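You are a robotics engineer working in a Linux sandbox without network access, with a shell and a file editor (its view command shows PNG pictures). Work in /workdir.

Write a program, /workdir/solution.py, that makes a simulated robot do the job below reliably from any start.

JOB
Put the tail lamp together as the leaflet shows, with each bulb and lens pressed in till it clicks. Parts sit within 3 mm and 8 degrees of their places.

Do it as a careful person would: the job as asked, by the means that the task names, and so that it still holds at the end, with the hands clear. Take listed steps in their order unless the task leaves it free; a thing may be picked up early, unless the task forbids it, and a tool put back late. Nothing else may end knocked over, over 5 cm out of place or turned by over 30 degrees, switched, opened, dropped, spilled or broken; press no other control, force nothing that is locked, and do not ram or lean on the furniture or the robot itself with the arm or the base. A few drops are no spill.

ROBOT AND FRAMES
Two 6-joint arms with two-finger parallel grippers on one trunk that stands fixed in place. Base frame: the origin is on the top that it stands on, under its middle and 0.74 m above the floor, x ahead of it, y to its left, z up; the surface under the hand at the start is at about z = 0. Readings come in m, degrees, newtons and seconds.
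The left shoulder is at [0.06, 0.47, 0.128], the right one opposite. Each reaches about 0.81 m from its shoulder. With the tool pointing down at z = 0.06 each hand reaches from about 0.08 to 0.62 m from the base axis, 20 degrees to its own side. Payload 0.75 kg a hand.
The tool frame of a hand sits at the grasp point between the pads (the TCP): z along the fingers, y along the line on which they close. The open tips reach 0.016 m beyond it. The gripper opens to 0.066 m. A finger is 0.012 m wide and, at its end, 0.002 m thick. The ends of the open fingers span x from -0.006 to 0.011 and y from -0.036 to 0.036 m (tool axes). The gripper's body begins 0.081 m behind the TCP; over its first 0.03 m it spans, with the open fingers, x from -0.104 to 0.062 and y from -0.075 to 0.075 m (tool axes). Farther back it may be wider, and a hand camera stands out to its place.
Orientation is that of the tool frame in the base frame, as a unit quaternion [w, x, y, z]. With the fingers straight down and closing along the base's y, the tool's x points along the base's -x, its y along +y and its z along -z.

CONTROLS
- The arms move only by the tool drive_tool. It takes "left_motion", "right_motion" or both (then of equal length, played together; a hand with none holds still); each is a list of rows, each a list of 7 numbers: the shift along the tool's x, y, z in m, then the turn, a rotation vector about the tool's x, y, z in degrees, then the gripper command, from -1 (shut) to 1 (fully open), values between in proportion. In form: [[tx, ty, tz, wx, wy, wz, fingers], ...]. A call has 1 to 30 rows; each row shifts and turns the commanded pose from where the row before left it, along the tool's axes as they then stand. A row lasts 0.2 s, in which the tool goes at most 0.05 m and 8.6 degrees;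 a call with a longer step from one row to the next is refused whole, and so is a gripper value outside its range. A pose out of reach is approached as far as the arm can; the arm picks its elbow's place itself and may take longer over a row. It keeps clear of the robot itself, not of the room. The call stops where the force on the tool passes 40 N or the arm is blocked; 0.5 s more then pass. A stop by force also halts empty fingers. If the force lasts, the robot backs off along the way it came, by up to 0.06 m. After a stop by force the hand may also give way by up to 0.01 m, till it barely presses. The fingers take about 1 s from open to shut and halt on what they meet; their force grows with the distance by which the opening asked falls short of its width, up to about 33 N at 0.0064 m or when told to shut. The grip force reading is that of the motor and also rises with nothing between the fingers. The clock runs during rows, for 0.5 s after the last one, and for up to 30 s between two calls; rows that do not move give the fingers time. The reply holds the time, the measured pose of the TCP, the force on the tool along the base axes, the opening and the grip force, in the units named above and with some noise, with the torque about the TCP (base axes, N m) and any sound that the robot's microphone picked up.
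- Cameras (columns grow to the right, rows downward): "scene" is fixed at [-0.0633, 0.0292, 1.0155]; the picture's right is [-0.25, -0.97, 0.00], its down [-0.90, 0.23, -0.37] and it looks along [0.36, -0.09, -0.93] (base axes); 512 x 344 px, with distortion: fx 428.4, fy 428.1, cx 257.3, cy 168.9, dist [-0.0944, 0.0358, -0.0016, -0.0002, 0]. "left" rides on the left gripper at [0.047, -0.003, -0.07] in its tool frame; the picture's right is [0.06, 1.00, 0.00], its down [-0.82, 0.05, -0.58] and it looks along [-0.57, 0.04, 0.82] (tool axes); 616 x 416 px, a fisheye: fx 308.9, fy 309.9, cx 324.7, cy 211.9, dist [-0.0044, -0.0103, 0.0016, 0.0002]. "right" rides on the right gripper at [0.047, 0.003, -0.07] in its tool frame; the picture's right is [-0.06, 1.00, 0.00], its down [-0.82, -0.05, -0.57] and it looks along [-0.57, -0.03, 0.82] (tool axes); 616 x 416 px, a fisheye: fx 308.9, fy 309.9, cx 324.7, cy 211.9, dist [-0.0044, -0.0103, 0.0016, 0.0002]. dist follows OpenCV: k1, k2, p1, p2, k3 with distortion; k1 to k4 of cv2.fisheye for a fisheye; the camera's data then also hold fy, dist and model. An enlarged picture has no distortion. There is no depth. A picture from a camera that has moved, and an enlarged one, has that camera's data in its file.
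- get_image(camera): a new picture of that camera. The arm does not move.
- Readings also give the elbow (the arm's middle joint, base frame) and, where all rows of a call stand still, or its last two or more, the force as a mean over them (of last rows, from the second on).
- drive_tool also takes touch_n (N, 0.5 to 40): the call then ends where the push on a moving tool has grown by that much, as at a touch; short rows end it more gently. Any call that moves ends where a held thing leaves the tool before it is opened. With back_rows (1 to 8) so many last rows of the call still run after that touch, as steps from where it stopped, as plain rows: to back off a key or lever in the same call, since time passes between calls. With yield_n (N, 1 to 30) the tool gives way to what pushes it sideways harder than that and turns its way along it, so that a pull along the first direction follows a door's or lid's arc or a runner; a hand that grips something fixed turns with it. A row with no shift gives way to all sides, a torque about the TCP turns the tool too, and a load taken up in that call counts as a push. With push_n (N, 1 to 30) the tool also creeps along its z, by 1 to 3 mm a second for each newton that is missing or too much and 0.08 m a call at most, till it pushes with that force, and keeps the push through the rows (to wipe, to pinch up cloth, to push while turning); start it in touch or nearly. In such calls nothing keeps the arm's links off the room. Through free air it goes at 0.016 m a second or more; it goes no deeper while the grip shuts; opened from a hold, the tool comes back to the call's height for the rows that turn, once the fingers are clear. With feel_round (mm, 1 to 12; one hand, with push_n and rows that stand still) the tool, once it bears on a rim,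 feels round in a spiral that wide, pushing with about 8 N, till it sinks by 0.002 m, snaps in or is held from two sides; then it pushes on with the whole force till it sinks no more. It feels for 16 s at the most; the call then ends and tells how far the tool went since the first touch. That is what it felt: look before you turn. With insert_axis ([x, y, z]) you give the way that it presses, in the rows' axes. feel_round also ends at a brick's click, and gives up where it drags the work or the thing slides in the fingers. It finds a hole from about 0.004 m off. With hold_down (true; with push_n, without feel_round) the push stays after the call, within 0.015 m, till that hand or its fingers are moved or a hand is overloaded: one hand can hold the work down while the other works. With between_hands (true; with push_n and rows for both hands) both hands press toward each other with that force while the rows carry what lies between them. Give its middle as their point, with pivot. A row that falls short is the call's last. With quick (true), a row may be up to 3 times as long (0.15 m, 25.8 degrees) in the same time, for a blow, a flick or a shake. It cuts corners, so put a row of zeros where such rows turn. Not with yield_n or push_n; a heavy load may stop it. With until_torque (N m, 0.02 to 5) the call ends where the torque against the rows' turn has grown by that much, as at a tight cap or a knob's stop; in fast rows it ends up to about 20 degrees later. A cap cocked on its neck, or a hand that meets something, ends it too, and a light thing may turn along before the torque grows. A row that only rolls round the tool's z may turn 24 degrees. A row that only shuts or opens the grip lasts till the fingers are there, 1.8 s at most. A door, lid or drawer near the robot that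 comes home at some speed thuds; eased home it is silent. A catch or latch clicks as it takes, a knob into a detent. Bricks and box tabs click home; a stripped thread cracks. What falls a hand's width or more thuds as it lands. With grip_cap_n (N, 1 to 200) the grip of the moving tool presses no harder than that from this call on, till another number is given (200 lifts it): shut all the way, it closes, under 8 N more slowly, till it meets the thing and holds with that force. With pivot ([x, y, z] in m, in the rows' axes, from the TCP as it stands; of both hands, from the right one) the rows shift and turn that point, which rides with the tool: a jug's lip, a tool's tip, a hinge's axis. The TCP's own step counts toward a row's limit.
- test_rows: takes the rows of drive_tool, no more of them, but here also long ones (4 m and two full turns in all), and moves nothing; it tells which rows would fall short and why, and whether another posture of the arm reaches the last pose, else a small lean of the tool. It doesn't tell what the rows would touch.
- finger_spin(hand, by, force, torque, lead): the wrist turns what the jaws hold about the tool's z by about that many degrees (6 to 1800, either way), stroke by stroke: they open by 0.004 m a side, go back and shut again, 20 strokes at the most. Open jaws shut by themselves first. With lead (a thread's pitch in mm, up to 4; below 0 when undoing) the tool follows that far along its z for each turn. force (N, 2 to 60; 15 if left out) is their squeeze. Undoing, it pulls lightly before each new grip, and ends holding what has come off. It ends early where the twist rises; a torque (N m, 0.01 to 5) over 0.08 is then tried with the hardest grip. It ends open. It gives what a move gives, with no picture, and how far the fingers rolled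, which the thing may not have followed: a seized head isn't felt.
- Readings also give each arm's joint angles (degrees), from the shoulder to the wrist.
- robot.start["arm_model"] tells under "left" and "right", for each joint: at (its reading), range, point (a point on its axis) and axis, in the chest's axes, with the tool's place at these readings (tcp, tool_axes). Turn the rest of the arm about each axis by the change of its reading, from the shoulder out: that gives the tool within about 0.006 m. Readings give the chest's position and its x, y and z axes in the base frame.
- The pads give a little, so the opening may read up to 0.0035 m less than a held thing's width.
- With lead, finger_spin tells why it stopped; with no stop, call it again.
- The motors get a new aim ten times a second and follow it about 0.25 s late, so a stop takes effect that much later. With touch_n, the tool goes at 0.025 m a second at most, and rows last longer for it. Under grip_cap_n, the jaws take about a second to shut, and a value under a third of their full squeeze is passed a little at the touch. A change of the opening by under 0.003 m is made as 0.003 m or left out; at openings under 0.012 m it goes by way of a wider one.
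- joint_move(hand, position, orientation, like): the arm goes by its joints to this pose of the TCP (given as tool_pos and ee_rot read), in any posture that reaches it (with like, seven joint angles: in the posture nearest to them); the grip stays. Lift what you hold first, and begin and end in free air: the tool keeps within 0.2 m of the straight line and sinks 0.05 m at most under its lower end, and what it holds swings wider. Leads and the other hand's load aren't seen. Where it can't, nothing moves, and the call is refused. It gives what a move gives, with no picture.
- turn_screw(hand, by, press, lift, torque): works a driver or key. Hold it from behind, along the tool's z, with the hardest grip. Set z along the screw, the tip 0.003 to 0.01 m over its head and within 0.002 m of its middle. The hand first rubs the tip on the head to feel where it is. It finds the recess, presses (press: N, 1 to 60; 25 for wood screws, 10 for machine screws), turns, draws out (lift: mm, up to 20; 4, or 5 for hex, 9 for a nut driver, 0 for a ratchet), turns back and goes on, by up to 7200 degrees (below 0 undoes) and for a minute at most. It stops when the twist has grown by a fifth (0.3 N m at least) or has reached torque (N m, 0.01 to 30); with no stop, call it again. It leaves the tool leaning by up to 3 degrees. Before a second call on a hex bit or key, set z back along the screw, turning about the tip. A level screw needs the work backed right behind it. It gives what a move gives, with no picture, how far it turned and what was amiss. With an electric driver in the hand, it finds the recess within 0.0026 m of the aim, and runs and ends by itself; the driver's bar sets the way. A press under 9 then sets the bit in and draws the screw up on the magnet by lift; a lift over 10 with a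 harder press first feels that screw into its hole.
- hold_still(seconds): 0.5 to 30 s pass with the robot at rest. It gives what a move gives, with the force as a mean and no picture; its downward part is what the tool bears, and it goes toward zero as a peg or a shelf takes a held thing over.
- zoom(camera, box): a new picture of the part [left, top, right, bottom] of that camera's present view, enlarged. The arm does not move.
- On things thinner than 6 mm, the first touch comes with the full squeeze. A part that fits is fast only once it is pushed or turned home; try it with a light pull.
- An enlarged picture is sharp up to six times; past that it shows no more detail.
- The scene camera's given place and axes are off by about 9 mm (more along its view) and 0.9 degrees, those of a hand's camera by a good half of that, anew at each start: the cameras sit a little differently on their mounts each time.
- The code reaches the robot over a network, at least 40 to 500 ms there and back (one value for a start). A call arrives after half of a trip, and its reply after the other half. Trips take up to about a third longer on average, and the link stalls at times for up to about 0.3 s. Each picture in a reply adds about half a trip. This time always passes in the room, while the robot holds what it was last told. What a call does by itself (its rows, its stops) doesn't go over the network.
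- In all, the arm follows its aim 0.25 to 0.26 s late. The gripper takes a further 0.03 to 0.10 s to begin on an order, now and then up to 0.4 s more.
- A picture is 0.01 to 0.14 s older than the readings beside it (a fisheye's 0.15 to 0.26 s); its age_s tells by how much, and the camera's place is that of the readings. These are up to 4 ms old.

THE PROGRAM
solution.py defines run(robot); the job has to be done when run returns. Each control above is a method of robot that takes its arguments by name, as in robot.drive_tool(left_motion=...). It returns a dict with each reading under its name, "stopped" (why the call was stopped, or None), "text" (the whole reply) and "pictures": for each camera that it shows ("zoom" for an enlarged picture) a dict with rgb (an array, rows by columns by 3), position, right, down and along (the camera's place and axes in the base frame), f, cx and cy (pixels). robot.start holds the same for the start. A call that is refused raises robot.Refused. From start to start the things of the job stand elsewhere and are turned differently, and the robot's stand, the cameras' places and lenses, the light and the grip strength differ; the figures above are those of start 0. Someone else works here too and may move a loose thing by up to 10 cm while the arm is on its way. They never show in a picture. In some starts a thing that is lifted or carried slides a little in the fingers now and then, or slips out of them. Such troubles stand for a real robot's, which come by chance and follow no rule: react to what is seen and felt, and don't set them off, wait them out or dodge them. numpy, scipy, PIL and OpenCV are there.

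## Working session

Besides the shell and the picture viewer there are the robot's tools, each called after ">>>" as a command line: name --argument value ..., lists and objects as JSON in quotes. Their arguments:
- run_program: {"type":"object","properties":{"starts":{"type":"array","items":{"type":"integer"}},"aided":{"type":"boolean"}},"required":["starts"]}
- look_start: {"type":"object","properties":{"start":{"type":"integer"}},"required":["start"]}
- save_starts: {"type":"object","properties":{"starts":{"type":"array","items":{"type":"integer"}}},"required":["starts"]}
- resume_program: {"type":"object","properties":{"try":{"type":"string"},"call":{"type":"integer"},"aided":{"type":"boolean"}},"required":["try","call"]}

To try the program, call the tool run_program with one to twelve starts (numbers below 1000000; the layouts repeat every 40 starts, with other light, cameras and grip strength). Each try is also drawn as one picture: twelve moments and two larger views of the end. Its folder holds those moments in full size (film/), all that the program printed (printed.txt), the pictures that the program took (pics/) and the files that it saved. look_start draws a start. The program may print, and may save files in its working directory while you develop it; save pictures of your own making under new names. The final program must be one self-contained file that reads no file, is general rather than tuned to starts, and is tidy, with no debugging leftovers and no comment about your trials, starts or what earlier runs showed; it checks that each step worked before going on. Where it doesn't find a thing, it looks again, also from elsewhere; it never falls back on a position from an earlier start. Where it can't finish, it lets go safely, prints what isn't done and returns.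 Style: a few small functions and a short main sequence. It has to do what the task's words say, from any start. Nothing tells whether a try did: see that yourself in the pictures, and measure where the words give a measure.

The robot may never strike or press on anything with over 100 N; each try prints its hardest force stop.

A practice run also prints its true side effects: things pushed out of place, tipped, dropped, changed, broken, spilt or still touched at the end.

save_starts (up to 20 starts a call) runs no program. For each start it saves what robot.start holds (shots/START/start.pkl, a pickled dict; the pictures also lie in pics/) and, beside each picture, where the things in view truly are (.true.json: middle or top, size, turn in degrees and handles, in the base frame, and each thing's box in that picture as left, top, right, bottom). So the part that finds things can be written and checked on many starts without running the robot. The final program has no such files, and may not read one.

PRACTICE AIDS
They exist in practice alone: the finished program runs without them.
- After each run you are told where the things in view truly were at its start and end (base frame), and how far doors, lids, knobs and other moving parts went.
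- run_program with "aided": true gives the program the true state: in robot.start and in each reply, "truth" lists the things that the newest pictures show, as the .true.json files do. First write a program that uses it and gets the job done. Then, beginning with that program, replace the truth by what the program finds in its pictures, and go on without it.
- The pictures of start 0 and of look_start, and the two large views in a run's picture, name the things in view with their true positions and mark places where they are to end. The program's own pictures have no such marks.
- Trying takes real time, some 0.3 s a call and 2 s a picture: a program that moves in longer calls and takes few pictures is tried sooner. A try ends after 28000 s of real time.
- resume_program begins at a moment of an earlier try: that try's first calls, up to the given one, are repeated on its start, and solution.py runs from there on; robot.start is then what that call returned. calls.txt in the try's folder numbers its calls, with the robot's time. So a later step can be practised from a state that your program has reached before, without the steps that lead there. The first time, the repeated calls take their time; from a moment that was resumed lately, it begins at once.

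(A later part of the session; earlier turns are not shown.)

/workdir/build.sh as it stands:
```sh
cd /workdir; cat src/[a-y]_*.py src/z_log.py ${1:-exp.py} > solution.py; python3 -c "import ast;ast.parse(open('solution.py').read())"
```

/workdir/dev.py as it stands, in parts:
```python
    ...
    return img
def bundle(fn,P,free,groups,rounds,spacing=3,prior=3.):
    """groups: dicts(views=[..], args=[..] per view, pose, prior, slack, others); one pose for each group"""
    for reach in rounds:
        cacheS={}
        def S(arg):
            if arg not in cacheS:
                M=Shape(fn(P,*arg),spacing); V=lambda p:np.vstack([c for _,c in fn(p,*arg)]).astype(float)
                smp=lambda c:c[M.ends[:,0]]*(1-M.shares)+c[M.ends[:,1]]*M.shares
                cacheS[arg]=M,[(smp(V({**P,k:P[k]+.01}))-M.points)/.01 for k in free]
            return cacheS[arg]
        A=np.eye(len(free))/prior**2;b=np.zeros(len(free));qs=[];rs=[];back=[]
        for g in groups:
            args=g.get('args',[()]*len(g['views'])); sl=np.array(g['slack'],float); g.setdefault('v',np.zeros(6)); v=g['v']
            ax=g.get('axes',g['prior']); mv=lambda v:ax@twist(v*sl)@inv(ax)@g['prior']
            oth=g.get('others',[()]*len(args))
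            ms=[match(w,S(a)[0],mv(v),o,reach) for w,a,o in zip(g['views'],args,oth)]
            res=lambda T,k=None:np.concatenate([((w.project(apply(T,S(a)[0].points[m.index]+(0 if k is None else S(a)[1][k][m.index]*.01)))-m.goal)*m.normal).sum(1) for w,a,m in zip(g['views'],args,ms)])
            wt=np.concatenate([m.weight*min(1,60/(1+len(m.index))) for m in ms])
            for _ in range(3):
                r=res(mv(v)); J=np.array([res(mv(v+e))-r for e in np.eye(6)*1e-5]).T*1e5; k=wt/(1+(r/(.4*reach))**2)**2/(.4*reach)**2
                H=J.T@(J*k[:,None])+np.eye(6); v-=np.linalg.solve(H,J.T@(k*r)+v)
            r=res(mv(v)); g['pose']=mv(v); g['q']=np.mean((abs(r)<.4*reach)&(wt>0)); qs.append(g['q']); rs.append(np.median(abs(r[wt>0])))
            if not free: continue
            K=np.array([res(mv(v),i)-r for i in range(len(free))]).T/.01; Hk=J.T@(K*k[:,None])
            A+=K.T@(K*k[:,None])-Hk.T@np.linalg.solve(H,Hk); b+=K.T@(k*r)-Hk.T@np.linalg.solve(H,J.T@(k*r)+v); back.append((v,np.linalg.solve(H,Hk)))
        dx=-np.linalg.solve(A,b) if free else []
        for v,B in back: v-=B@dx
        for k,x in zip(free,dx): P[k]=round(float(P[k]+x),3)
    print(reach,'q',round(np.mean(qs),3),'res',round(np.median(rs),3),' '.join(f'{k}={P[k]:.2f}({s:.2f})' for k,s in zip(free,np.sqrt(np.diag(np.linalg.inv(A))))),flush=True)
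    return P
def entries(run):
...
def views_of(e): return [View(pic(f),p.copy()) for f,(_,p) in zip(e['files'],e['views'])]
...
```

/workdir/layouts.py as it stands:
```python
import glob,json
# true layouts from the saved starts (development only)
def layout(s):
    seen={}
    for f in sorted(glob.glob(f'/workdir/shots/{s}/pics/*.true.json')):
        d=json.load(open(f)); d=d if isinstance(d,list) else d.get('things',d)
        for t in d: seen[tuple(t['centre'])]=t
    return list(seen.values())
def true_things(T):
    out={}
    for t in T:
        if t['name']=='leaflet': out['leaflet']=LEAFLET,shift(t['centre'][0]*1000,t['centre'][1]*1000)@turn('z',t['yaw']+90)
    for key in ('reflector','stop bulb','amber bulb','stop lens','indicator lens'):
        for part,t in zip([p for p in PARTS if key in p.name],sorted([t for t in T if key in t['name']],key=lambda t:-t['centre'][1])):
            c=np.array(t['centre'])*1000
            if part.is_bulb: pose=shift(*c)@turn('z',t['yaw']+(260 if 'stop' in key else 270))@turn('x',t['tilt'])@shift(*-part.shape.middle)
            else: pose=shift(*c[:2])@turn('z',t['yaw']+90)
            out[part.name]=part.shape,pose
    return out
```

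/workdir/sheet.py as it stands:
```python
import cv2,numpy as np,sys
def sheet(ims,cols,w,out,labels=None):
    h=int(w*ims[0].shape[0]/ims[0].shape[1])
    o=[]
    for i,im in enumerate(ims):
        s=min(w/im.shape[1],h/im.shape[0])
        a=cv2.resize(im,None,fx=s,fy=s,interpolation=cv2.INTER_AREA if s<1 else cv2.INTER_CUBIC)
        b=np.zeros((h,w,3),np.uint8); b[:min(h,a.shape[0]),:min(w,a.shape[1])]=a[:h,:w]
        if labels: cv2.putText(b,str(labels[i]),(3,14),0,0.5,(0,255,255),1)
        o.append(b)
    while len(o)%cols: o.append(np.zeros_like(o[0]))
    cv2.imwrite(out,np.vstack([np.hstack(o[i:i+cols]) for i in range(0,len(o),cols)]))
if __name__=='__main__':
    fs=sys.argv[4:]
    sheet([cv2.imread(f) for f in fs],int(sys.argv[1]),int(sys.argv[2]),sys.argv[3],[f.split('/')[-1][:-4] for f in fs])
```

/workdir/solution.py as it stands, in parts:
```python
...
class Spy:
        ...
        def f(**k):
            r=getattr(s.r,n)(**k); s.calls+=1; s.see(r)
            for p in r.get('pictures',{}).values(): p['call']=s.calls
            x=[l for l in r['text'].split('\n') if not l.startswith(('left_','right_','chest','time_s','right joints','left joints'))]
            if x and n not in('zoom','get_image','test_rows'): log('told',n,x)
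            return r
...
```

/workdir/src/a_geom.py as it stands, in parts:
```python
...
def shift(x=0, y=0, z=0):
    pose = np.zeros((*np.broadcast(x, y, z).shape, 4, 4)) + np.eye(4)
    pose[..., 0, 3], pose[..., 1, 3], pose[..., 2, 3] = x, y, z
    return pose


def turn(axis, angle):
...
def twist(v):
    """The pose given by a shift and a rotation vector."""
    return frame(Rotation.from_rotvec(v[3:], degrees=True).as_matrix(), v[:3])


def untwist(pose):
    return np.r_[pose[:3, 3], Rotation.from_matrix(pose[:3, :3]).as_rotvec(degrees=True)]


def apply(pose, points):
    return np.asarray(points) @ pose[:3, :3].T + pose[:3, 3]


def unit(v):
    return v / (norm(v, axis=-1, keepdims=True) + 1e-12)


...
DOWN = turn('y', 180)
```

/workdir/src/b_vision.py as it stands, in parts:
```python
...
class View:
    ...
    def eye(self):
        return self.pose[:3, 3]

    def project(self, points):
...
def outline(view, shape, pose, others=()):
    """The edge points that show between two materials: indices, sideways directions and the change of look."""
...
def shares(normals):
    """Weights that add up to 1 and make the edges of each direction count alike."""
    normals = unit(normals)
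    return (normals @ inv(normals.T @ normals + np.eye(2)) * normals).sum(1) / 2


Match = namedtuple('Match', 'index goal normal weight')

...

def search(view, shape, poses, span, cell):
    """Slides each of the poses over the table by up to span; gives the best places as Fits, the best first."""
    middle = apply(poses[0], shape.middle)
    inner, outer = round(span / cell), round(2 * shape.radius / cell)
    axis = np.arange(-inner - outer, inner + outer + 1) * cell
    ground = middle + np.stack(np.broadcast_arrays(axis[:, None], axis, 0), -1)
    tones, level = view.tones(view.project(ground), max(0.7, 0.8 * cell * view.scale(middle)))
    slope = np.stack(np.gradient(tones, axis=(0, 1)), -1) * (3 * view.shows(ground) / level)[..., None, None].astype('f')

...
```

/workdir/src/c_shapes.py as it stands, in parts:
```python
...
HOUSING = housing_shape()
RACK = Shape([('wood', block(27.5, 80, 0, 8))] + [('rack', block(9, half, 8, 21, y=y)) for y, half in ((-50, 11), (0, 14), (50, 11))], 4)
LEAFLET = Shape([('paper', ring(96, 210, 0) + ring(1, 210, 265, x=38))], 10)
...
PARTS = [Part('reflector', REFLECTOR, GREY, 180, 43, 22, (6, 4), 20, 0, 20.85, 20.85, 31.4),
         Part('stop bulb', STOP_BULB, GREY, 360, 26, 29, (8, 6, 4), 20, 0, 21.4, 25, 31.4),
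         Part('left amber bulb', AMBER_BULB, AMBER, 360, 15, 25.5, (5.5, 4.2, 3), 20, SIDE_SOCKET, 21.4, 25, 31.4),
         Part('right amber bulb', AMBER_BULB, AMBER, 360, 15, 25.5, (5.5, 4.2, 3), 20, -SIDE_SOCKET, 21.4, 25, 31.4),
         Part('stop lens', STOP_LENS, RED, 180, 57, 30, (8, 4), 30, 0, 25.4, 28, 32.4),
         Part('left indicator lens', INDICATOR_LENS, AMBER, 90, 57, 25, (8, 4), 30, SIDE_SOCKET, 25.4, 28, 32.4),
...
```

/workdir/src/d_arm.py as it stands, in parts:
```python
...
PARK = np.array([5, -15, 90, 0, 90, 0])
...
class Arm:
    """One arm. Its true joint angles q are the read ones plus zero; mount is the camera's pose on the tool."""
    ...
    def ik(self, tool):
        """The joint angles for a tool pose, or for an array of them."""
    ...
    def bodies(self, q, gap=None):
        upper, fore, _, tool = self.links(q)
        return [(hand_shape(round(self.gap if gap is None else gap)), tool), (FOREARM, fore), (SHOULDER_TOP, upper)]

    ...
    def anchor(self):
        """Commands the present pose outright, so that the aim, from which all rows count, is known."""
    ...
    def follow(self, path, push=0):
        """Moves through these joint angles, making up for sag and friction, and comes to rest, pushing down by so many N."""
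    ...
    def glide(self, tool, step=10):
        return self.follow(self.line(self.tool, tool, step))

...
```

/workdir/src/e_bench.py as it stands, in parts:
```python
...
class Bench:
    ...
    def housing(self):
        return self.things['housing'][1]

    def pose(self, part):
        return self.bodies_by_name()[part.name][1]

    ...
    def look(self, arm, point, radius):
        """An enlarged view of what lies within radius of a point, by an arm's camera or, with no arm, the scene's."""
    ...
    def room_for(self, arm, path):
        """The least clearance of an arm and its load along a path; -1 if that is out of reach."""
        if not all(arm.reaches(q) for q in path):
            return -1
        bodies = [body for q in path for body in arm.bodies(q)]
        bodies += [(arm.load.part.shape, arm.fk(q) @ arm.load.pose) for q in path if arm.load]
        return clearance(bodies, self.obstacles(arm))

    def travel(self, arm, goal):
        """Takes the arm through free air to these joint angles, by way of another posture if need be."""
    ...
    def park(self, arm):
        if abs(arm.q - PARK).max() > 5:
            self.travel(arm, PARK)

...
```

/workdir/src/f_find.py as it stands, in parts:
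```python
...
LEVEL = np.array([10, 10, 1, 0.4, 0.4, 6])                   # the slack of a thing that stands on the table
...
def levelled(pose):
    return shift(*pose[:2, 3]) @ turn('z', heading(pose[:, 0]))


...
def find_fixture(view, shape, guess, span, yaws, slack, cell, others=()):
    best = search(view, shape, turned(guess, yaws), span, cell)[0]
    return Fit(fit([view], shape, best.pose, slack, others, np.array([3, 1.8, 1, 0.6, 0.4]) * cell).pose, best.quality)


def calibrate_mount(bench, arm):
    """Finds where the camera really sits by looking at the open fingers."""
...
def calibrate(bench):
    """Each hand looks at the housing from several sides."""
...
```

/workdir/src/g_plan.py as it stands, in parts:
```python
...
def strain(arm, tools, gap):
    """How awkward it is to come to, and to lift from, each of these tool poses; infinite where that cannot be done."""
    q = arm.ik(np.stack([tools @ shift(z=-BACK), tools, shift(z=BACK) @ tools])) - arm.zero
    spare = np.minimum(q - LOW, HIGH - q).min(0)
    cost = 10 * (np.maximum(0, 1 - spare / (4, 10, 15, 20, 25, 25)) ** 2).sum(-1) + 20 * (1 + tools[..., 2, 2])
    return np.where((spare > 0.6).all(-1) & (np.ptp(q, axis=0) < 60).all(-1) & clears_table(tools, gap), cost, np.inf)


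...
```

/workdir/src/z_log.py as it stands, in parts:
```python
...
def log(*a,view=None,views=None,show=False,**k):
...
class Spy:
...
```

```bash
cd /workdir && cp src/b_vision.py old/b_vision_v1.py && python3 - <<'E'
p='src/b_vision.py'; s=open(p).read()
old=s[s.index("Match = namedtuple"):s.index("def search(")]
new='''Match = namedtuple('Match', 'index pixels normal offset weight')
Fit = namedtuple('Fit', 'pose quality')


def match(view, shape, pose, others, reach):
    """The three strongest edges of the picture within reach of each outline point; normals are scaled to give mm."""
    index, side, change = outline(view, shape, pose, [*view.arms, *others])
    if not len(index):
        return Match(index, side[:, :2], side[:, :2], side, side)
    points, scale = apply(pose, shape.points[index]), view.scale(apply(pose, shape.middle))
    pixels = view.project(points)
    normal = unit(view.project(points + shape.tangents[index] @ pose[:3, :3].T * 0.1) - pixels)[:, ::-1] * (1, -1)
    normal *= np.sign(((view.project(points + side) - pixels) * normal).sum(1))[:, None]
    step = max(2, reach * scale) / 12
    steps, blur = np.arange(-14, 15) * step, max(0.7, 1.5 * step)
    tones, level = view.tones(pixels[:, None] + normal[:, None] * steps[:, None], blur)
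    slope = np.gradient(tones, steps, axis=1) / level.mean(1)[:, None, None] * np.hypot(blur, 1) * 2.5
    edge = np.where(change.any(1)[:, None], (slope * change[:, None]).sum(2), norm(slope, axis=2))
    before, here, after = edge[:, :-2], edge[:, 1:-1], edge[:, 2:]
    peaks = np.where((here >= before) & (here > after) & (here > 0.03), here, 0)
    offset = steps[1:-1] + step * np.clip(0.5 * (before - after) / np.minimum(before - 2 * here + after, -1e-9), -1, 1)
    best = np.arange(len(index))[:, None], np.argsort(-peaks)[:, :3]
    return Match(index, pixels, normal / scale, offset[best] / scale, np.minimum(peaks[best] / 0.15, 1))


def fit(views, shape, pose, slack, others=(), reaches=(4, 2.5, 1.5, 0.7), axes=None, play=0.7):
    """Moves a shape till its outline lies on the pictures' edges; quality is the share of the outline that does.

    Slack is how far it may be expected to shift along and turn about the given axes, and play how far the other
    cameras may be off against the first. At each reach, the best of many nearby trials is kept.
    """
    axes = shift(*apply(pose, shape.middle)) if axes is None else axes

    def poses(v):
        moved = axes @ twist(v[:6] * slack) @ inv(axes) @ pose
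        return [moved] + [shift(*view.pose[:3, :2] @ off * play) @ moved for view, off in zip(views[1:], v[6:].reshape(-1, 2))]

    def outline_shift(v):
        return np.concatenate([((view.project(apply(seen, shape.points[m.index])) - m.pixels) * m.normal).sum(1)
                               for view, seen, m in zip(views, poses(v), matches)])

    v, random = np.zeros(4 + 2 * len(views)), np.random.default_rng(0)
    for reach in reaches:
        matches = [match(view, shape, seen, others, reach) for view, seen in zip(views, poses(v))]
        offset, weight = np.vstack([m.offset for m in matches]), np.vstack([m.weight for m in matches])
        if len(weight) < 12:
            return Fit(pose, 0)
        trust = np.vstack([m.weight * min(1, 60 / (1 + len(m.index))) for m in matches]) / (0.4 * reach) ** 2
        share = np.concatenate([shares(m.normal) for m in matches]) / len(views)
        prior = np.eye(len(v))
        slope = np.array([outline_shift(v + e) for e in prior * 1e-5]) * 1e5
        trials = random.multivariate_normal(0 * v, inv(slope * share @ slope.T / (0.25 * reach) ** 2 + prior), round(10 * reach ** 2))
        trials[0] = 0
        for width in np.array([0.3, 0.25, 0.2, 0.15, 0.15]) * max(reach, 1.5):
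            error = (trials @ slope)[..., None] - offset
            pull = trust / (1 + (error / width) ** 2) ** 2
            trials -= np.linalg.solve(slope * pull.sum(2)[:, None] @ slope.T + prior,
                                      ((pull * error).sum(2) @ slope.T + v + trials)[..., None])[..., 0]
        agreement = (weight / (1 + (((trials @ slope)[..., None] - offset) / width) ** 4)).max(2) @ share
        best = np.argmax(agreement - 0.01 * ((v + trials) ** 2).sum(1))
        v = v + trials[best]
    return Fit(poses(v)[0], float(agreement[best]))


'''
s=s.replace(old,new); open(p,'w').write(s)
p='dev.py'; s=open(p).read()
s=s.replace("def bundle(","""from collections import namedtuple as _nt
_M=_nt('M','index goal normal weight')
def match1(w,S,T,o,reach):
    m=match(w,S,T,o,reach); k=np.arange(len(m.index)),(np.sqrt(m.weight)*np.exp(-2*(m.offset/reach)**2)).argmax(1) if len(m.index) else np.zeros(0,int)
    return _M(m.index,m.pixels+m.normal*(m.offset[k]/(m.normal**2).sum(1))[:,None],m.normal,m.weight[k])
def with_arms(e):
    arms=[]
    for (q,gap),side in zip(e['arms'],(1,-1)):
        a=Arm.__new__(Arm); a.side=side; a.gap=gap; arms+=a.bodies(q)
    V=views_of(e)
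    for v in V: v.arms=arms
    return V
def things_of(e,*but):
    SH={'housing':HOUSING,'rack':RACK,'leaflet':LEAFLET,**{p.name:p.shape for p in PARTS}}
    return [(SH[n],T) for n,T in e['things'].items() if n not in but]
def bundle(""").replace("ms=[match(w","ms=[match1(w")
open(p,'w').write(s)
E
cat > t22.py <<'E'
import os; os.environ['PARTS']='a b c d e f g'
from dev import *
PN={p.name:p for p in PARTS}
for run in ('014_start6','014_start29'):
  for e in entries(run):
    if e['tag'][0] in('examined','pregrasp','measured'):
        part=PN[e['tag'][1]]; V=with_arms(e); oth=things_of(e,part.name)
        if e['tag'][0]=='examined': V[0].arms=[]
        sl=np.array([3,3,3,6,6,8.]) if part.is_bulb else LEVEL if e['tag'][0]!='measured' else np.array([3,3,3,3,3,3.])
        out=[]
        for R in ((4,2.5,1.5,.7),(6,4,2,1,.6)):
            t0=time.time(); f=fit(V,part.shape,e['pose'],sl,oth,R,play=.3 if e['tag'][0]=='measured' else .7); out.append(f"{f.quality:.2f} {untwist(inv(e['pose'])@f.pose).round(1)} {time.time()-t0:.1f}")
        print(e['line'][:38],' | '.join(out))
E
python3 t22.py
```

```text
42 95s examined reflector 0.63 [401.1  0.98 [-2.1 -2.1  0.  -0.  -0.1  0. ] 0.1 | 0.98 [-2.1 -2.1 -0.  -0.  -0.1 -0. ] 0.2
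45 100s pregrasp reflector 0.67 0.64 [ 0.97 [-2.1 -2.1  0.1  0.  -0.  -0. ] 0.1 | 0.97 [-2.1 -2.1 -0.   0.  -0.1 -0. ] 0.2
58 120s measured reflector 0.52 [ 0.6  0.83 [ 0.2 -0.1 -2.   0.4 -0.5 -1. ] 0.1 | 0.94 [ 0.1  2.7 -2.2  0.  -0.1 -1.2] 0.2
63 127s measured reflector 0.53 [-0.   0.82 [ 0.2 -1.5  0.6  0.9 -0.4 -0.2] 0.1 | 0.95 [ 0.4  2.9 -2.9  1.3 -0.4 -1.7] 0.2
68 133s measured reflector 0.51 [ 0.2  0.95 [ 0.3  3.  -1.6  2.  -1.2 -1. ] 0.1 | 0.95 [ 0.4  3.  -1.6  1.9 -1.3 -1.1] 0.2
73 139s measured reflector 0.71 [ 0.3  0.95 [ 0.2  2.2 -0.1  0.  -0.6  0. ] 0.1 | 0.96 [ 0.2  2.2 -0.   0.1 -0.7 -0. ] 0.2
82 153s measured reflector 0.67 [-0.1  0.96 [ 0.1  2.  -0.6 -1.3 -0.4  0.1] 0.1 | 0.96 [ 0.   2.  -0.6 -1.4 -0.2  0. ] 0.2
93 173s examined stop bulb 0.85 [147.4 0.86 [-0.  -0.1 -0.   0.2  0.1 -0.3] 0.1 | 0.88 [-0.  -0.   0.   0.1  0.1 -0.2] 0.2
96 185s pregrasp stop bulb 0.92 0.89 [ 0.90 [-0.  -0.2  0.   0.1  0.  -0.1] 0.1 | 0.94 [ 0.  -0.2  0.  -0.2 -0.  -0.1] 0.1
120 227s examined stop bulb 0.85 [215. 0.87 [-0.  -0.1 -0.   0.1 -0.  -0.1] 0.1 | 0.89 [ 0.  -0.1  0.  -0.  -0.1  0. ] 0.2
124 246s pregrasp stop bulb 0.92 0.84  0.87 [ 0.1  0.3 -0.   0.3  0.  -0.1] 0.1 | 0.88 [ 0.1  0.4 -0.1  0.2 -0.1 -0.2] 0.1
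148 288s examined stop bulb 0.83 [213. 0.87 [-0.1  0.2 -0.  -0.2 -0.1  0.1] 0.2 | 0.89 [-0.1  0.2  0.  -0.   0.   0. ] 0.3
152 305s pregrasp stop bulb 0.88 0.87  0.86 [-0.2  0.7 -0.2  0.9  0.2  0.3] 0.1 | 0.87 [-0.1  0.6 -0.1  1.1  0.1 -0.1] 0.1
42 86s examined reflector 0.98 [308.1  0.97 [-0.  -0.  -0.   0.  -0.1  0.2] 0.1 | 0.97 [-0.  -0.   0.1 -0.  -0.1  0.2] 0.2
45 90s pregrasp reflector 0.99 0.99 [- 0.96 [ 0.  -0.1  0.1 -0.  -0.   0.1] 0.1 | 0.96 [ 0.  0.  0. -0. -0.  0.] 0.2
55 106s measured reflector 0.92 [ 0.   0.93 [-0.1  0.1 -0.   0.   0.2 -0.1] 0.1 | 0.93 [ 0.3  0.  -0.1 -0.1 -0.9 -0.1] 0.2
60 112s measured reflector 0.83 [-0.6  0.91 [ 0.1 -0.  -0.  -0.1 -0.4  0.1] 0.1 | 0.90 [ 0.   0.  -0.   0.  -0.1  0. ] 0.2
65 117s measured reflector 0.85 [-0.6  0.92 [ 0.1 -0.1 -0.1 -0.2 -0.3  0. ] 0.1 | 0.84 [-0.6  2.1  1.5 -0.   0.4 -0. ] 0.2
70 123s measured reflector 0.93 [-1.   0.94 [ 0.  -0.1 -0.1 -0.2 -0.2  0. ] 0.1 | 0.94 [-0.  -0.1 -0.1 -0.1 -0.   0. ] 0.2
80 137s examined stop bulb 0.85 [104.9 0.86 [ 0.  -0.3  0.   0.  -0.1  0. ] 0.2 | 0.88 [ 0.  -0.   0.   0.1 -0.1  0.1] 0.2
83 144s pregrasp stop bulb 0.87 0.9 [  0.84 [ 0.1  0.  -0.   0.1 -0.2  0.7] 0.1 | 0.85 [ 0.1  0.2 -0.   0.5 -0.1  0.7] 0.1
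99 182s measured stop bulb 0.7 [-0.6   0.84 [-0.   0.  -0.  -0.   0.  -0.4] 0.2 | 0.85 [-0.   0.3  0.   0.2 -0.1  0.2] 0.2
105 188s measured stop bulb 0.77 [ 0.3 0.89 [-0.2 -0.2 -0.  -0.3  0.5 -1.3] 0.1 | 0.90 [-0.2 -0.1  0.  -0.3  0.5 -0.1] 0.2
111 193s measured stop bulb 0.8 [-0.5  0.87 [-0.2 -0.1 -0.  -0.2  0.5 -0.9] 0.2 | 0.86 [-0.2 -0.2 -0.  -0.4  0.7 -0.2] 0.2
117 199s measured stop bulb 0.7 [-2.4  0.80 [ 0.  -0.4 -0.  -0.3  0.1 -1.2] 0.2 | 0.84 [ 0.1 -0.1  0.1  0.  -0.3 -0.2] 0.2
126 209s measured stop bulb 0.78 [ 0.2 0.83 [-0.1  0.6 -0.1  0.9 -0.   1.1] 0.2 | 0.85 [ 0.2  1.  -0.   1.7 -0.3  0.3] 0.2
160 260s examined left amber bulb 0.92 0.90 [ 0.  -0.8 -0.1  0.2 -0.1 -0. ] 0.1 | 0.94 [ 0.  -0.7 -0.   0.3 -0.1  0.1] 0.2
163 269s pregrasp left amber bulb 0.95 0.95 [-0.  -0.6 -0.1 -0.9 -0.  -0.5] 0.1 | 0.95 [-0.1 -0.5 -0.1 -0.7  0.2 -0.8] 0.1
178 293s measured left amber bulb 0.85 0.88 [-0.  -0.1 -0.   0.2 -0.   0.1] 0.1 | 0.88 [ 0.  -0.3  0.  -0.  -0.1 -0.2] 0.2
184 299s measured left amber bulb 0.78 0.87 [-0.   0.1  0.1 -0.1 -0.  -0.4] 0.1 | 0.86 [ 0.  -0.   0.1 -0.1 -0.  -1.2] 0.2
189 303s measured left amber bulb 0.81 0.87 [-0.   0.1  0.   0.  -0.1 -0.2] 0.1 | 0.88 [-0.   0.   0.1  0.4 -0.2  0.3] 0.2
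193 306s measured left amber bulb 0.82 0.86 [ 0.1  0.2  0.1  0.5 -0.5 -0.1] 0.1 | 0.87 [-0.1 -0.3  0.1 -1.1  0.5 -1.2] 0.2
202 316s measured left amber bulb 0.79 0.88 [-0.1 -0.6  0.1 -1.2  0.6 -0.7] 0.1 | 0.88 [-0.   0.4  0.   0.4  0.2  1.3] 0.2
```

```bash
cd /workdir && grep calibrated runs/014_start*/log.txt | awk 'NR%10==0' | cut -c1-330; cat > exp_land.py <<'E'

exec(open('/workdir/layouts.py').read())
def run(robot):
    robot=Spy(robot); bench=Bench(robot); truth=robot.start.get('truth'); log('truth',data=truth)
    for arm in bench.arms:
        arm.anchor(); arm.follow([np.r_[arm.q[0],PARK[1:5],arm.q[5]],PARK]); calibrate_mount(bench,arm)
    for x,y in product((100,400),(-340,0,340)): log('tile',x,y,view=bench.look(None,np.array((x,y,0)),230))
    log('whole',view=bench.look(None,np.array((480,0,0)),400))
    v=bench.look(None,np.array((280,0,0)),300); f=find_fixture(v,HOUSING,shift(280,0),150,range(-21,22,3),LEVEL,2); log('scene housing',f.quality,untwist(f.pose),view=v,pose=f.pose)
    bench.things=true_things(truth if isinstance(truth,list) else truth['things']); bench.things['housing']=HOUSING,levelled(f.pose)
    calibrate(bench); bench.things['rack']=RACK,bench.housing@shift(-91,246)
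    rng=np.random.default_rng(1)
    for arm in bench.arms:
        for lean in (0,55):
            tools=bench.housing@shift(0,0,130)@turn('z',range(0,360,15))@turn('y',lean)@DOWN
            c=strain(arm,tools,66)
            try:
                tool=next(tools[k] for k in np.argsort(c) if bench.room_for(arm,[arm.ik(tools[k])])>25)
                bench.travel(arm,arm.ik(tool)); log('landing',arm.name,lean)
                for k in range(14):
                    if k%7==0: d=rng.normal(0,3,3)+(0,0,30)
                    elif k%7==1: d=d-(0,0,30)
                    else: d=d+rng.normal(0,1.5,3)
                    arm.glide(shift(*d)@tool)
            except (Trouble,StopIteration) as e: log('trouble',e)
        bench.park(arm)
E
sh build.sh exp_land.py
```

```text
runs/014_start29/log.txt:36 76s calibrated [  1.4   0.2  -0.3  -3.   -2.    2.5   0.9   0.3   0.    0.    0.4  -0.1  -1.7   0.1  -0.2   1.8   1.3  -2.3   0.5   1.2   0.1   0.2   0.5  -0.1 270.1 -20.   -0.6] [0.8 1.  0.9 0.6 1.  0.3]
runs/014_start6/log.txt:36 82s calibrated [  1.4   0.   -0.   -4.4   0.8   1.    0.1  -0.2  -0.1   0.2   0.2  -0.    2.6   0.7  -0.6  -5.3  -0.9   4.9   0.   -0.2  -0.1  -0.    0.4   0.1 312.5  32.3   0.7] [1.  0.9 1.3 1.4 0.9 0.6]
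```

>>> run_program --starts '[42,44,45,46,48,49,50,51,52,53,54,55]' --aided true

```text
start 42: the program ran to its end; ended at 160 s after 85 calls; force stops 0; side effects: none; picture: runs/015_start42/film.png
truly, at the start (base frame, m): lamp reflector middle [0.124, 0.259, 0.013], turned -47.0 degrees; stop bulb middle [0.381, 0.427, 0.013], turned -87.0 degrees; amber bulb middle [0.409, 0.197, 0.008], turned -39.0 degrees; amber bulb middle [0.425, 0.048, 0.008], turned 122.0 degrees; stop lens middle [0.409, -0.332, 0.023], turned 54.0 degrees; indicator lens middle [0.426, -0.042, 0.02], turned -73.0 degrees; indicator lens middle [0.272, -0.356, 0.02], turned -158.0 degrees; leaflet middle [0.578, 0.058, 0.133], turned -91.0 degrees
truly, at the end (base frame, m): lamp reflector middle [0.124, 0.259, 0.013], turned -47.0 degrees; stop bulb middle [0.381, 0.427, 0.013], turned -87.0 degrees; amber bulb middle [0.409, 0.197, 0.008], turned -39.0 degrees; amber bulb middle [0.425, 0.048, 0.008], turned 122.0 degrees; stop lens middle [0.409, -0.332, 0.023], turned 54.0 degrees; indicator lens middle [0.426, -0.042, 0.02], turned -73.0 degrees; indicator lens middle [0.272, -0.356, 0.02], turned -158.0 degrees

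start 44: the program ran to its end; ended at 208 s after 100 calls; force stops 0; side effects: none; picture: runs/015_start44/film.png
truly, at the start (base frame, m): lamp reflector middle [0.303, 0.197, 0.013], turned -91.0 degrees; stop bulb middle [0.186, 0.281, 0.013], turned 17.0 degrees; amber bulb middle [0.186, 0.189, 0.008], turned 39.0 degrees; amber bulb middle [0.231, 0.177, 0.008], turned 125.0 degrees; stop lens middle [0.261, -0.309, 0.023], turned 133.0 degrees; indicator lens middle [0.036, -0.161, 0.02], turned -20.0 degrees; indicator lens middle [0.14, -0.298, 0.02], turned -167.0 degrees; leaflet middle [0.471, -0.014, 0.133], turned -93.0 degrees
truly, at the end (base frame, m): lamp reflector middle [0.303, 0.197, 0.013], turned -91.0 degrees; stop bulb middle [0.186, 0.281, 0.013], turned 17.0 degrees; amber bulb middle [0.186, 0.189, 0.008], turned 39.0 degrees; amber bulb middle [0.231, 0.177, 0.008], turned 125.0 degrees; stop lens middle [0.261, -0.309, 0.023], turned 133.0 degrees; indicator lens middle [0.036, -0.161, 0.02], turned -20.0 degrees; indicator lens middle [0.14, -0.298, 0.02], turned -167.0 degrees

start 45: the program ran to its end; ended at 193 s after 100 calls; force stops 0; side effects: none; picture: runs/015_start45/film.png
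truly, at the start (base frame, m): lamp reflector middle [0.416, 0.255, 0.013], turned 90.0 degrees; stop bulb middle [0.198, 0.369, 0.014], turned 61.0 degrees; amber bulb middle [0.399, 0.375, 0.008], turned 126.0 degrees; amber bulb middle [0.346, 0.25, 0.008], turned 154.0 degrees; stop lens middle [0.3, -0.248, 0.023], turned -122.0 degrees; indicator lens middle [0.416, -0.162, 0.02], turned -155.0 degrees; indicator lens middle [0.082, -0.244, 0.02], turned -179.0 degrees; leaflet middle [0.571, 0.051, 0.133], turned -90.0 degrees
truly, at the end (base frame, m): lamp reflector middle [0.416, 0.255, 0.013], turned 90.0 degrees; stop bulb middle [0.198, 0.369, 0.014], turned 61.0 degrees; amber bulb middle [0.399, 0.375, 0.008], turned 126.0 degrees; amber bulb middle [0.346, 0.25, 0.008], turned 154.0 degrees; stop lens middle [0.3, -0.248, 0.023], turned -122.0 degrees; indicator lens middle [0.416, -0.162, 0.02], turned -155.0 degrees; indicator lens middle [0.082, -0.244, 0.02], turned -179.0 degrees

start 46: the program ran to its end; ended at 203 s after 100 calls; force stops 0; side effects: none; picture: runs/015_start46/film.png
truly, at the start (base frame, m): lamp reflector middle [0.404, -0.013, 0.013], turned 151.0 degrees; stop bulb middle [0.15, 0.165, 0.013], turned 176.0 degrees; amber bulb middle [0.336, 0.317, 0.008], turned 126.0 degrees; amber bulb middle [0.364, 0.212, 0.008], turned 16.0 degrees; stop lens middle [0.12, -0.066, 0.023], turned -114.0 degrees; indicator lens middle [0.273, -0.278, 0.02], turned 162.0 degrees; indicator lens middle [0.403, -0.243, 0.02], turned 160.0 degrees; leaflet middle [0.576, 0.036, 0.133], turned -89.0 degrees
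truly, at the end (base frame, m): lamp reflector middle [0.404, -0.013, 0.013], turned 151.0 degrees; stop bulb middle [0.15, 0.165, 0.013], turned 176.0 degrees; amber bulb middle [0.336, 0.317, 0.008], turned 126.0 degrees; amber bulb middle [0.364, 0.212, 0.008], turned 16.0 degrees; stop lens middle [0.12, -0.066, 0.023], turned -114.0 degrees; indicator lens middle [0.273, -0.278, 0.02], turned 162.0 degrees; indicator lens middle [0.403, -0.243, 0.02], turned 160.0 degrees

start 48: the program ran to its end; ended at 189 s after 100 calls; force stops 0; side effects: none; picture: runs/015_start48/film.png
truly, at the start (base frame, m): lamp reflector middle [0.238, 0.452, 0.013], turned 158.0 degrees; stop bulb middle [0.337, 0.262, 0.013], turned 104.0 degrees; amber bulb middle [0.358, 0.19, 0.008], turned 148.0 degrees; amber bulb middle [0.494, 0.222, 0.008], turned -22.0 degrees; stop lens middle [0.12, -0.119, 0.023], turned -139.0 degrees; indicator lens middle [0.091, -0.264, 0.02], turned 75.0 degrees; indicator lens middle [0.278, -0.3, 0.02], turned 142.0 degrees; leaflet middle [0.54, -0.05, 0.133], turned -102.0 degrees
truly, at the end (base frame, m): lamp reflector middle [0.238, 0.452, 0.013], turned 158.0 degrees; stop bulb middle [0.337, 0.262, 0.013], turned 104.0 degrees; amber bulb middle [0.358, 0.19, 0.008], turned 148.0 degrees; amber bulb middle [0.494, 0.222, 0.008], turned -22.0 degrees; stop lens middle [0.12, -0.119, 0.023], turned -139.0 degrees; indicator lens middle [0.091, -0.264, 0.02], turned 75.0 degrees; indicator lens middle [0.278, -0.3, 0.02], turned 142.0 degrees

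start 49: the program ran to its end; ended at 185 s after 100 calls; force stops 0; side effects: none; picture: runs/015_start49/film.png
truly, at the start (base frame, m): lamp reflector middle [0.304, 0.209, 0.013], turned 35.0 degrees; stop bulb middle [0.368, -0.031, 0.013], turned 30.0 degrees; amber bulb middle [0.204, 0.168, 0.015], turned -126.0 degrees; amber bulb middle [0.214, 0.102, 0.018], turned 68.0 degrees; stop lens middle [0.296, -0.252, 0.023], turned -87.0 degrees; indicator lens middle [0.043, -0.15, 0.02], turned -120.0 degrees; indicator lens middle [0.181, -0.224, 0.02], turned 86.0 degrees; leaflet middle [0.533, -0.023, 0.133], turned -90.0 degrees
truly, at the end (base frame, m): lamp reflector middle [0.304, 0.209, 0.013], turned 35.0 degrees; stop bulb middle [0.368, -0.031, 0.013], turned 30.0 degrees; amber bulb middle [0.204, 0.168, 0.015], turned -126.0 degrees; amber bulb middle [0.214, 0.102, 0.018], turned 68.0 degrees; stop lens middle [0.296, -0.252, 0.023], turned -87.0 degrees; indicator lens middle [0.043, -0.15, 0.02], turned -120.0 degrees; indicator lens middle [0.181, -0.224, 0.02], turned 86.0 degrees

start 50: the program ran to its end; ended at 182 s after 100 calls; force stops 0; side effects: none; picture: runs/015_start50/film.png
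truly, at the start (base frame, m): lamp reflector middle [0.37, 0.295, 0.013], turned -40.0 degrees; stop bulb middle [0.072, 0.106, 0.013], turned 152.0 degrees; amber bulb middle [0.193, 0.06, 0.008], turned 114.0 degrees; amber bulb middle [0.265, 0.356, 0.008], turned 80.0 degrees; stop lens middle [0.337, -0.192, 0.023], turned 29.0 degrees; indicator lens middle [0.128, -0.025, 0.02], turned -85.0 degrees; indicator lens middle [0.056, -0.264, 0.02], turned -178.0 degrees; leaflet middle [0.576, 0.111, 0.133], turned -92.0 degrees
truly, at the end (base frame, m): lamp reflector middle [0.37, 0.295, 0.013], turned -40.0 degrees; stop bulb middle [0.072, 0.106, 0.013], turned 152.0 degrees; amber bulb middle [0.193, 0.06, 0.008], turned 114.0 degrees; amber bulb middle [0.265, 0.356, 0.008], turned 80.0 degrees; stop lens middle [0.337, -0.192, 0.023], turned 29.0 degrees; indicator lens middle [0.128, -0.025, 0.02], turned -85.0 degrees; indicator lens middle [0.056, -0.264, 0.02], turned -178.0 degrees; leaflet middle [0.576, 0.111, 0.133], turned -92.0 degrees

start 51: the program ran to its end; ended at 186 s after 100 calls; force stops 0; side effects: none; picture: runs/015_start51/film.png
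truly, at the start (base frame, m): lamp reflector middle [0.436, 0.283, 0.013], turned 154.0 degrees; stop bulb middle [0.093, 0.219, 0.013], turned -45.0 degrees; amber bulb middle [0.413, 0.012, 0.008], turned 170.0 degrees; amber bulb middle [0.305, 0.267, 0.008], turned 97.0 degrees; stop lens middle [0.367, -0.207, 0.023], turned 126.0 degrees; indicator lens middle [0.099, -0.148, 0.02], turned 1.0 degrees; indicator lens middle [0.184, -0.273, 0.02], turned 158.0 degrees; leaflet middle [0.571, 0.012, 0.133], turned -92.0 degrees
truly, at the end (base frame, m): lamp reflector middle [0.436, 0.283, 0.013], turned 154.0 degrees; stop bulb middle [0.093, 0.219, 0.013], turned -45.0 degrees; amber bulb middle [0.413, 0.012, 0.008], turned 170.0 degrees; amber bulb middle [0.305, 0.267, 0.008], turned 97.0 degrees; stop lens middle [0.367, -0.207, 0.023], turned 126.0 degrees; indicator lens middle [0.099, -0.148, 0.02], turned 1.0 degrees; indicator lens middle [0.184, -0.273, 0.02], turned 158.0 degrees

start 52: the program ran to its end; ended at 187 s after 100 calls; force stops 0; side effects: none; picture: runs/015_start52/film.png
truly, at the start (base frame, m): lamp reflector middle [0.026, 0.178, 0.013], turned -54.0 degrees; stop bulb middle [0.424, 0.056, 0.013], turned -41.0 degrees; amber bulb middle [0.492, 0.297, 0.008], turned 75.0 degrees; amber bulb middle [0.405, -0.114, 0.008], turned 23.0 degrees; stop lens middle [0.332, -0.296, 0.023], turned 24.0 degrees; indicator lens middle [0.128, -0.15, 0.02], turned -59.0 degrees; indicator lens middle [0.299, -0.186, 0.02], turned 19.0 degrees; leaflet middle [0.574, 0.03, 0.133], turned -90.0 degrees
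truly, at the end (base frame, m): lamp reflector middle [0.026, 0.178, 0.013], turned -54.0 degrees; stop bulb middle [0.424, 0.056, 0.013], turned -41.0 degrees; amber bulb middle [0.492, 0.297, 0.008], turned 75.0 degrees; amber bulb middle [0.405, -0.114, 0.008], turned 23.0 degrees; stop lens middle [0.332, -0.296, 0.023], turned 24.0 degrees; indicator lens middle [0.128, -0.15, 0.02], turned -59.0 degrees; indicator lens middle [0.299, -0.186, 0.02], turned 19.0 degrees

start 53: the program crashed; ended at 31 s after 20 calls; force stops 0; side effects: none; picture: runs/015_start53/film.png
truly, at the start (base frame, m): lamp reflector middle [0.31, 0.312, 0.013], turned 107.0 degrees; stop bulb middle [0.112, 0.274, 0.013], turned 83.0 degrees; amber bulb middle [0.316, 0.221, 0.008], turned -66.0 degrees; amber bulb middle [0.254, 0.037, 0.01], turned -117.0 degrees; stop lens middle [0.131, -0.049, 0.023], turned -138.0 degrees; indicator lens middle [0.406, 0.039, 0.02], turned 116.0 degrees; indicator lens middle [0.18, -0.299, 0.02], turned -125.0 degrees; leaflet middle [0.569, -0.004, 0.133], turned -87.0 degrees
truly, at the end (base frame, m): lamp reflector middle [0.31, 0.312, 0.013], turned 107.0 degrees; stop bulb middle [0.112, 0.274, 0.013], turned 83.0 degrees; amber bulb middle [0.316, 0.221, 0.008], turned -66.0 degrees; amber bulb middle [0.254, 0.037, 0.01], turned -117.0 degrees; stop lens middle [0.131, -0.049, 0.023], turned -138.0 degrees; indicator lens middle [0.406, 0.039, 0.02], turned 116.0 degrees; indicator lens middle [0.18, -0.299, 0.02], turned -125.0 degrees; leaflet middle [0.569, -0.004, 0.133], turned -87.0 degrees
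Traceback (most recent call last):
  File "solution.py", line 1010, in run
    calibrate(bench); bench.things['rack']=RACK,bench.housing@shift(-91,246)
    ~~~~~~~~~^^^^^^^
  File "solution.py", line 681, in calibrate
    bench.vantage(arm, point, distance, lambda way, q: norm(untwist(inv(wanted) @ arm.fk(q))[3:]))
    ~~~~~~~~~~~~~^^^^^^^^^^^^^^^^^^^^^^^^^^^^^^^^^^^^^^^^^^^^^^^^^^^^^^^^^^^^^^^^^^^^^^^^^^^^^^^^^
  File "solution.py", line 623, in vantage
    return self.travel(arm, q)
           ~~~~~~~~~~~^^^^^^^^
  File "solution.py", line 604, in travel
    raise Trouble('found no free way')
<run_path>.Trouble: found no free way

start 54: the program ran to its end; ended at 159 s after 85 calls; force stops 0; side effects: none; picture: runs/015_start54/film.png
truly, at the start (base frame, m): lamp reflector middle [0.136, 0.246, 0.013], turned -64.0 degrees; stop bulb middle [0.169, 0.085, 0.013], turned -59.0 degrees; amber bulb middle [0.409, 0.057, 0.008], turned 3.0 degrees; amber bulb middle [0.307, 0.218, 0.008], turned -74.0 degrees; stop lens middle [0.298, -0.222, 0.023], turned 143.0 degrees; indicator lens middle [0.433, -0.318, 0.02], turned -78.0 degrees; indicator lens middle [0.166, -0.335, 0.02], turned -154.0 degrees; leaflet middle [0.562, 0.103, 0.133], turned -95.0 degrees
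truly, at the end (base frame, m): lamp reflector middle [0.136, 0.246, 0.013], turned -64.0 degrees; stop bulb middle [0.169, 0.085, 0.013], turned -59.0 degrees; amber bulb middle [0.409, 0.057, 0.008], turned 3.0 degrees; amber bulb middle [0.307, 0.218, 0.008], turned -74.0 degrees; stop lens middle [0.298, -0.222, 0.023], turned 143.0 degrees; indicator lens middle [0.433, -0.318, 0.02], turned -78.0 degrees; indicator lens middle [0.166, -0.335, 0.02], turned -154.0 degrees; leaflet middle [0.562, 0.103, 0.133], turned -95.0 degrees

start 55: the program ran to its end; ended at 214 s after 100 calls; force stops 0; side effects: none; picture: runs/015_start55/film.png
truly, at the start (base frame, m): lamp reflector middle [0.319, 0.164, 0.013], turned -113.0 degrees; stop bulb middle [0.089, -0.012, 0.013], turned -50.0 degrees; amber bulb middle [0.147, -0.006, 0.008], turned 108.0 degrees; amber bulb middle [0.201, 0.381, 0.008], turned 35.0 degrees; stop lens middle [0.32, -0.137, 0.023], turned 99.0 degrees; indicator lens middle [0.189, -0.367, 0.02], turned 50.0 degrees; indicator lens middle [0.065, -0.143, 0.02], turned -61.0 degrees; leaflet middle [0.474, -0.07, 0.133], turned -90.0 degrees
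truly, at the end (base frame, m): lamp reflector middle [0.319, 0.164, 0.013], turned -113.0 degrees; stop bulb middle [0.089, -0.012, 0.013], turned -50.0 degrees; amber bulb middle [0.147, -0.006, 0.008], turned 108.0 degrees; amber bulb middle [0.201, 0.381, 0.008], turned 35.0 degrees; stop lens middle [0.32, -0.137, 0.023], turned 99.0 degrees; indicator lens middle [0.189, -0.367, 0.02], turned 50.0 degrees; indicator lens middle [0.065, -0.143, 0.02], turned -61.0 degrees; leaflet middle [0.474, -0.07, 0.133], turned -90.0 degrees
```

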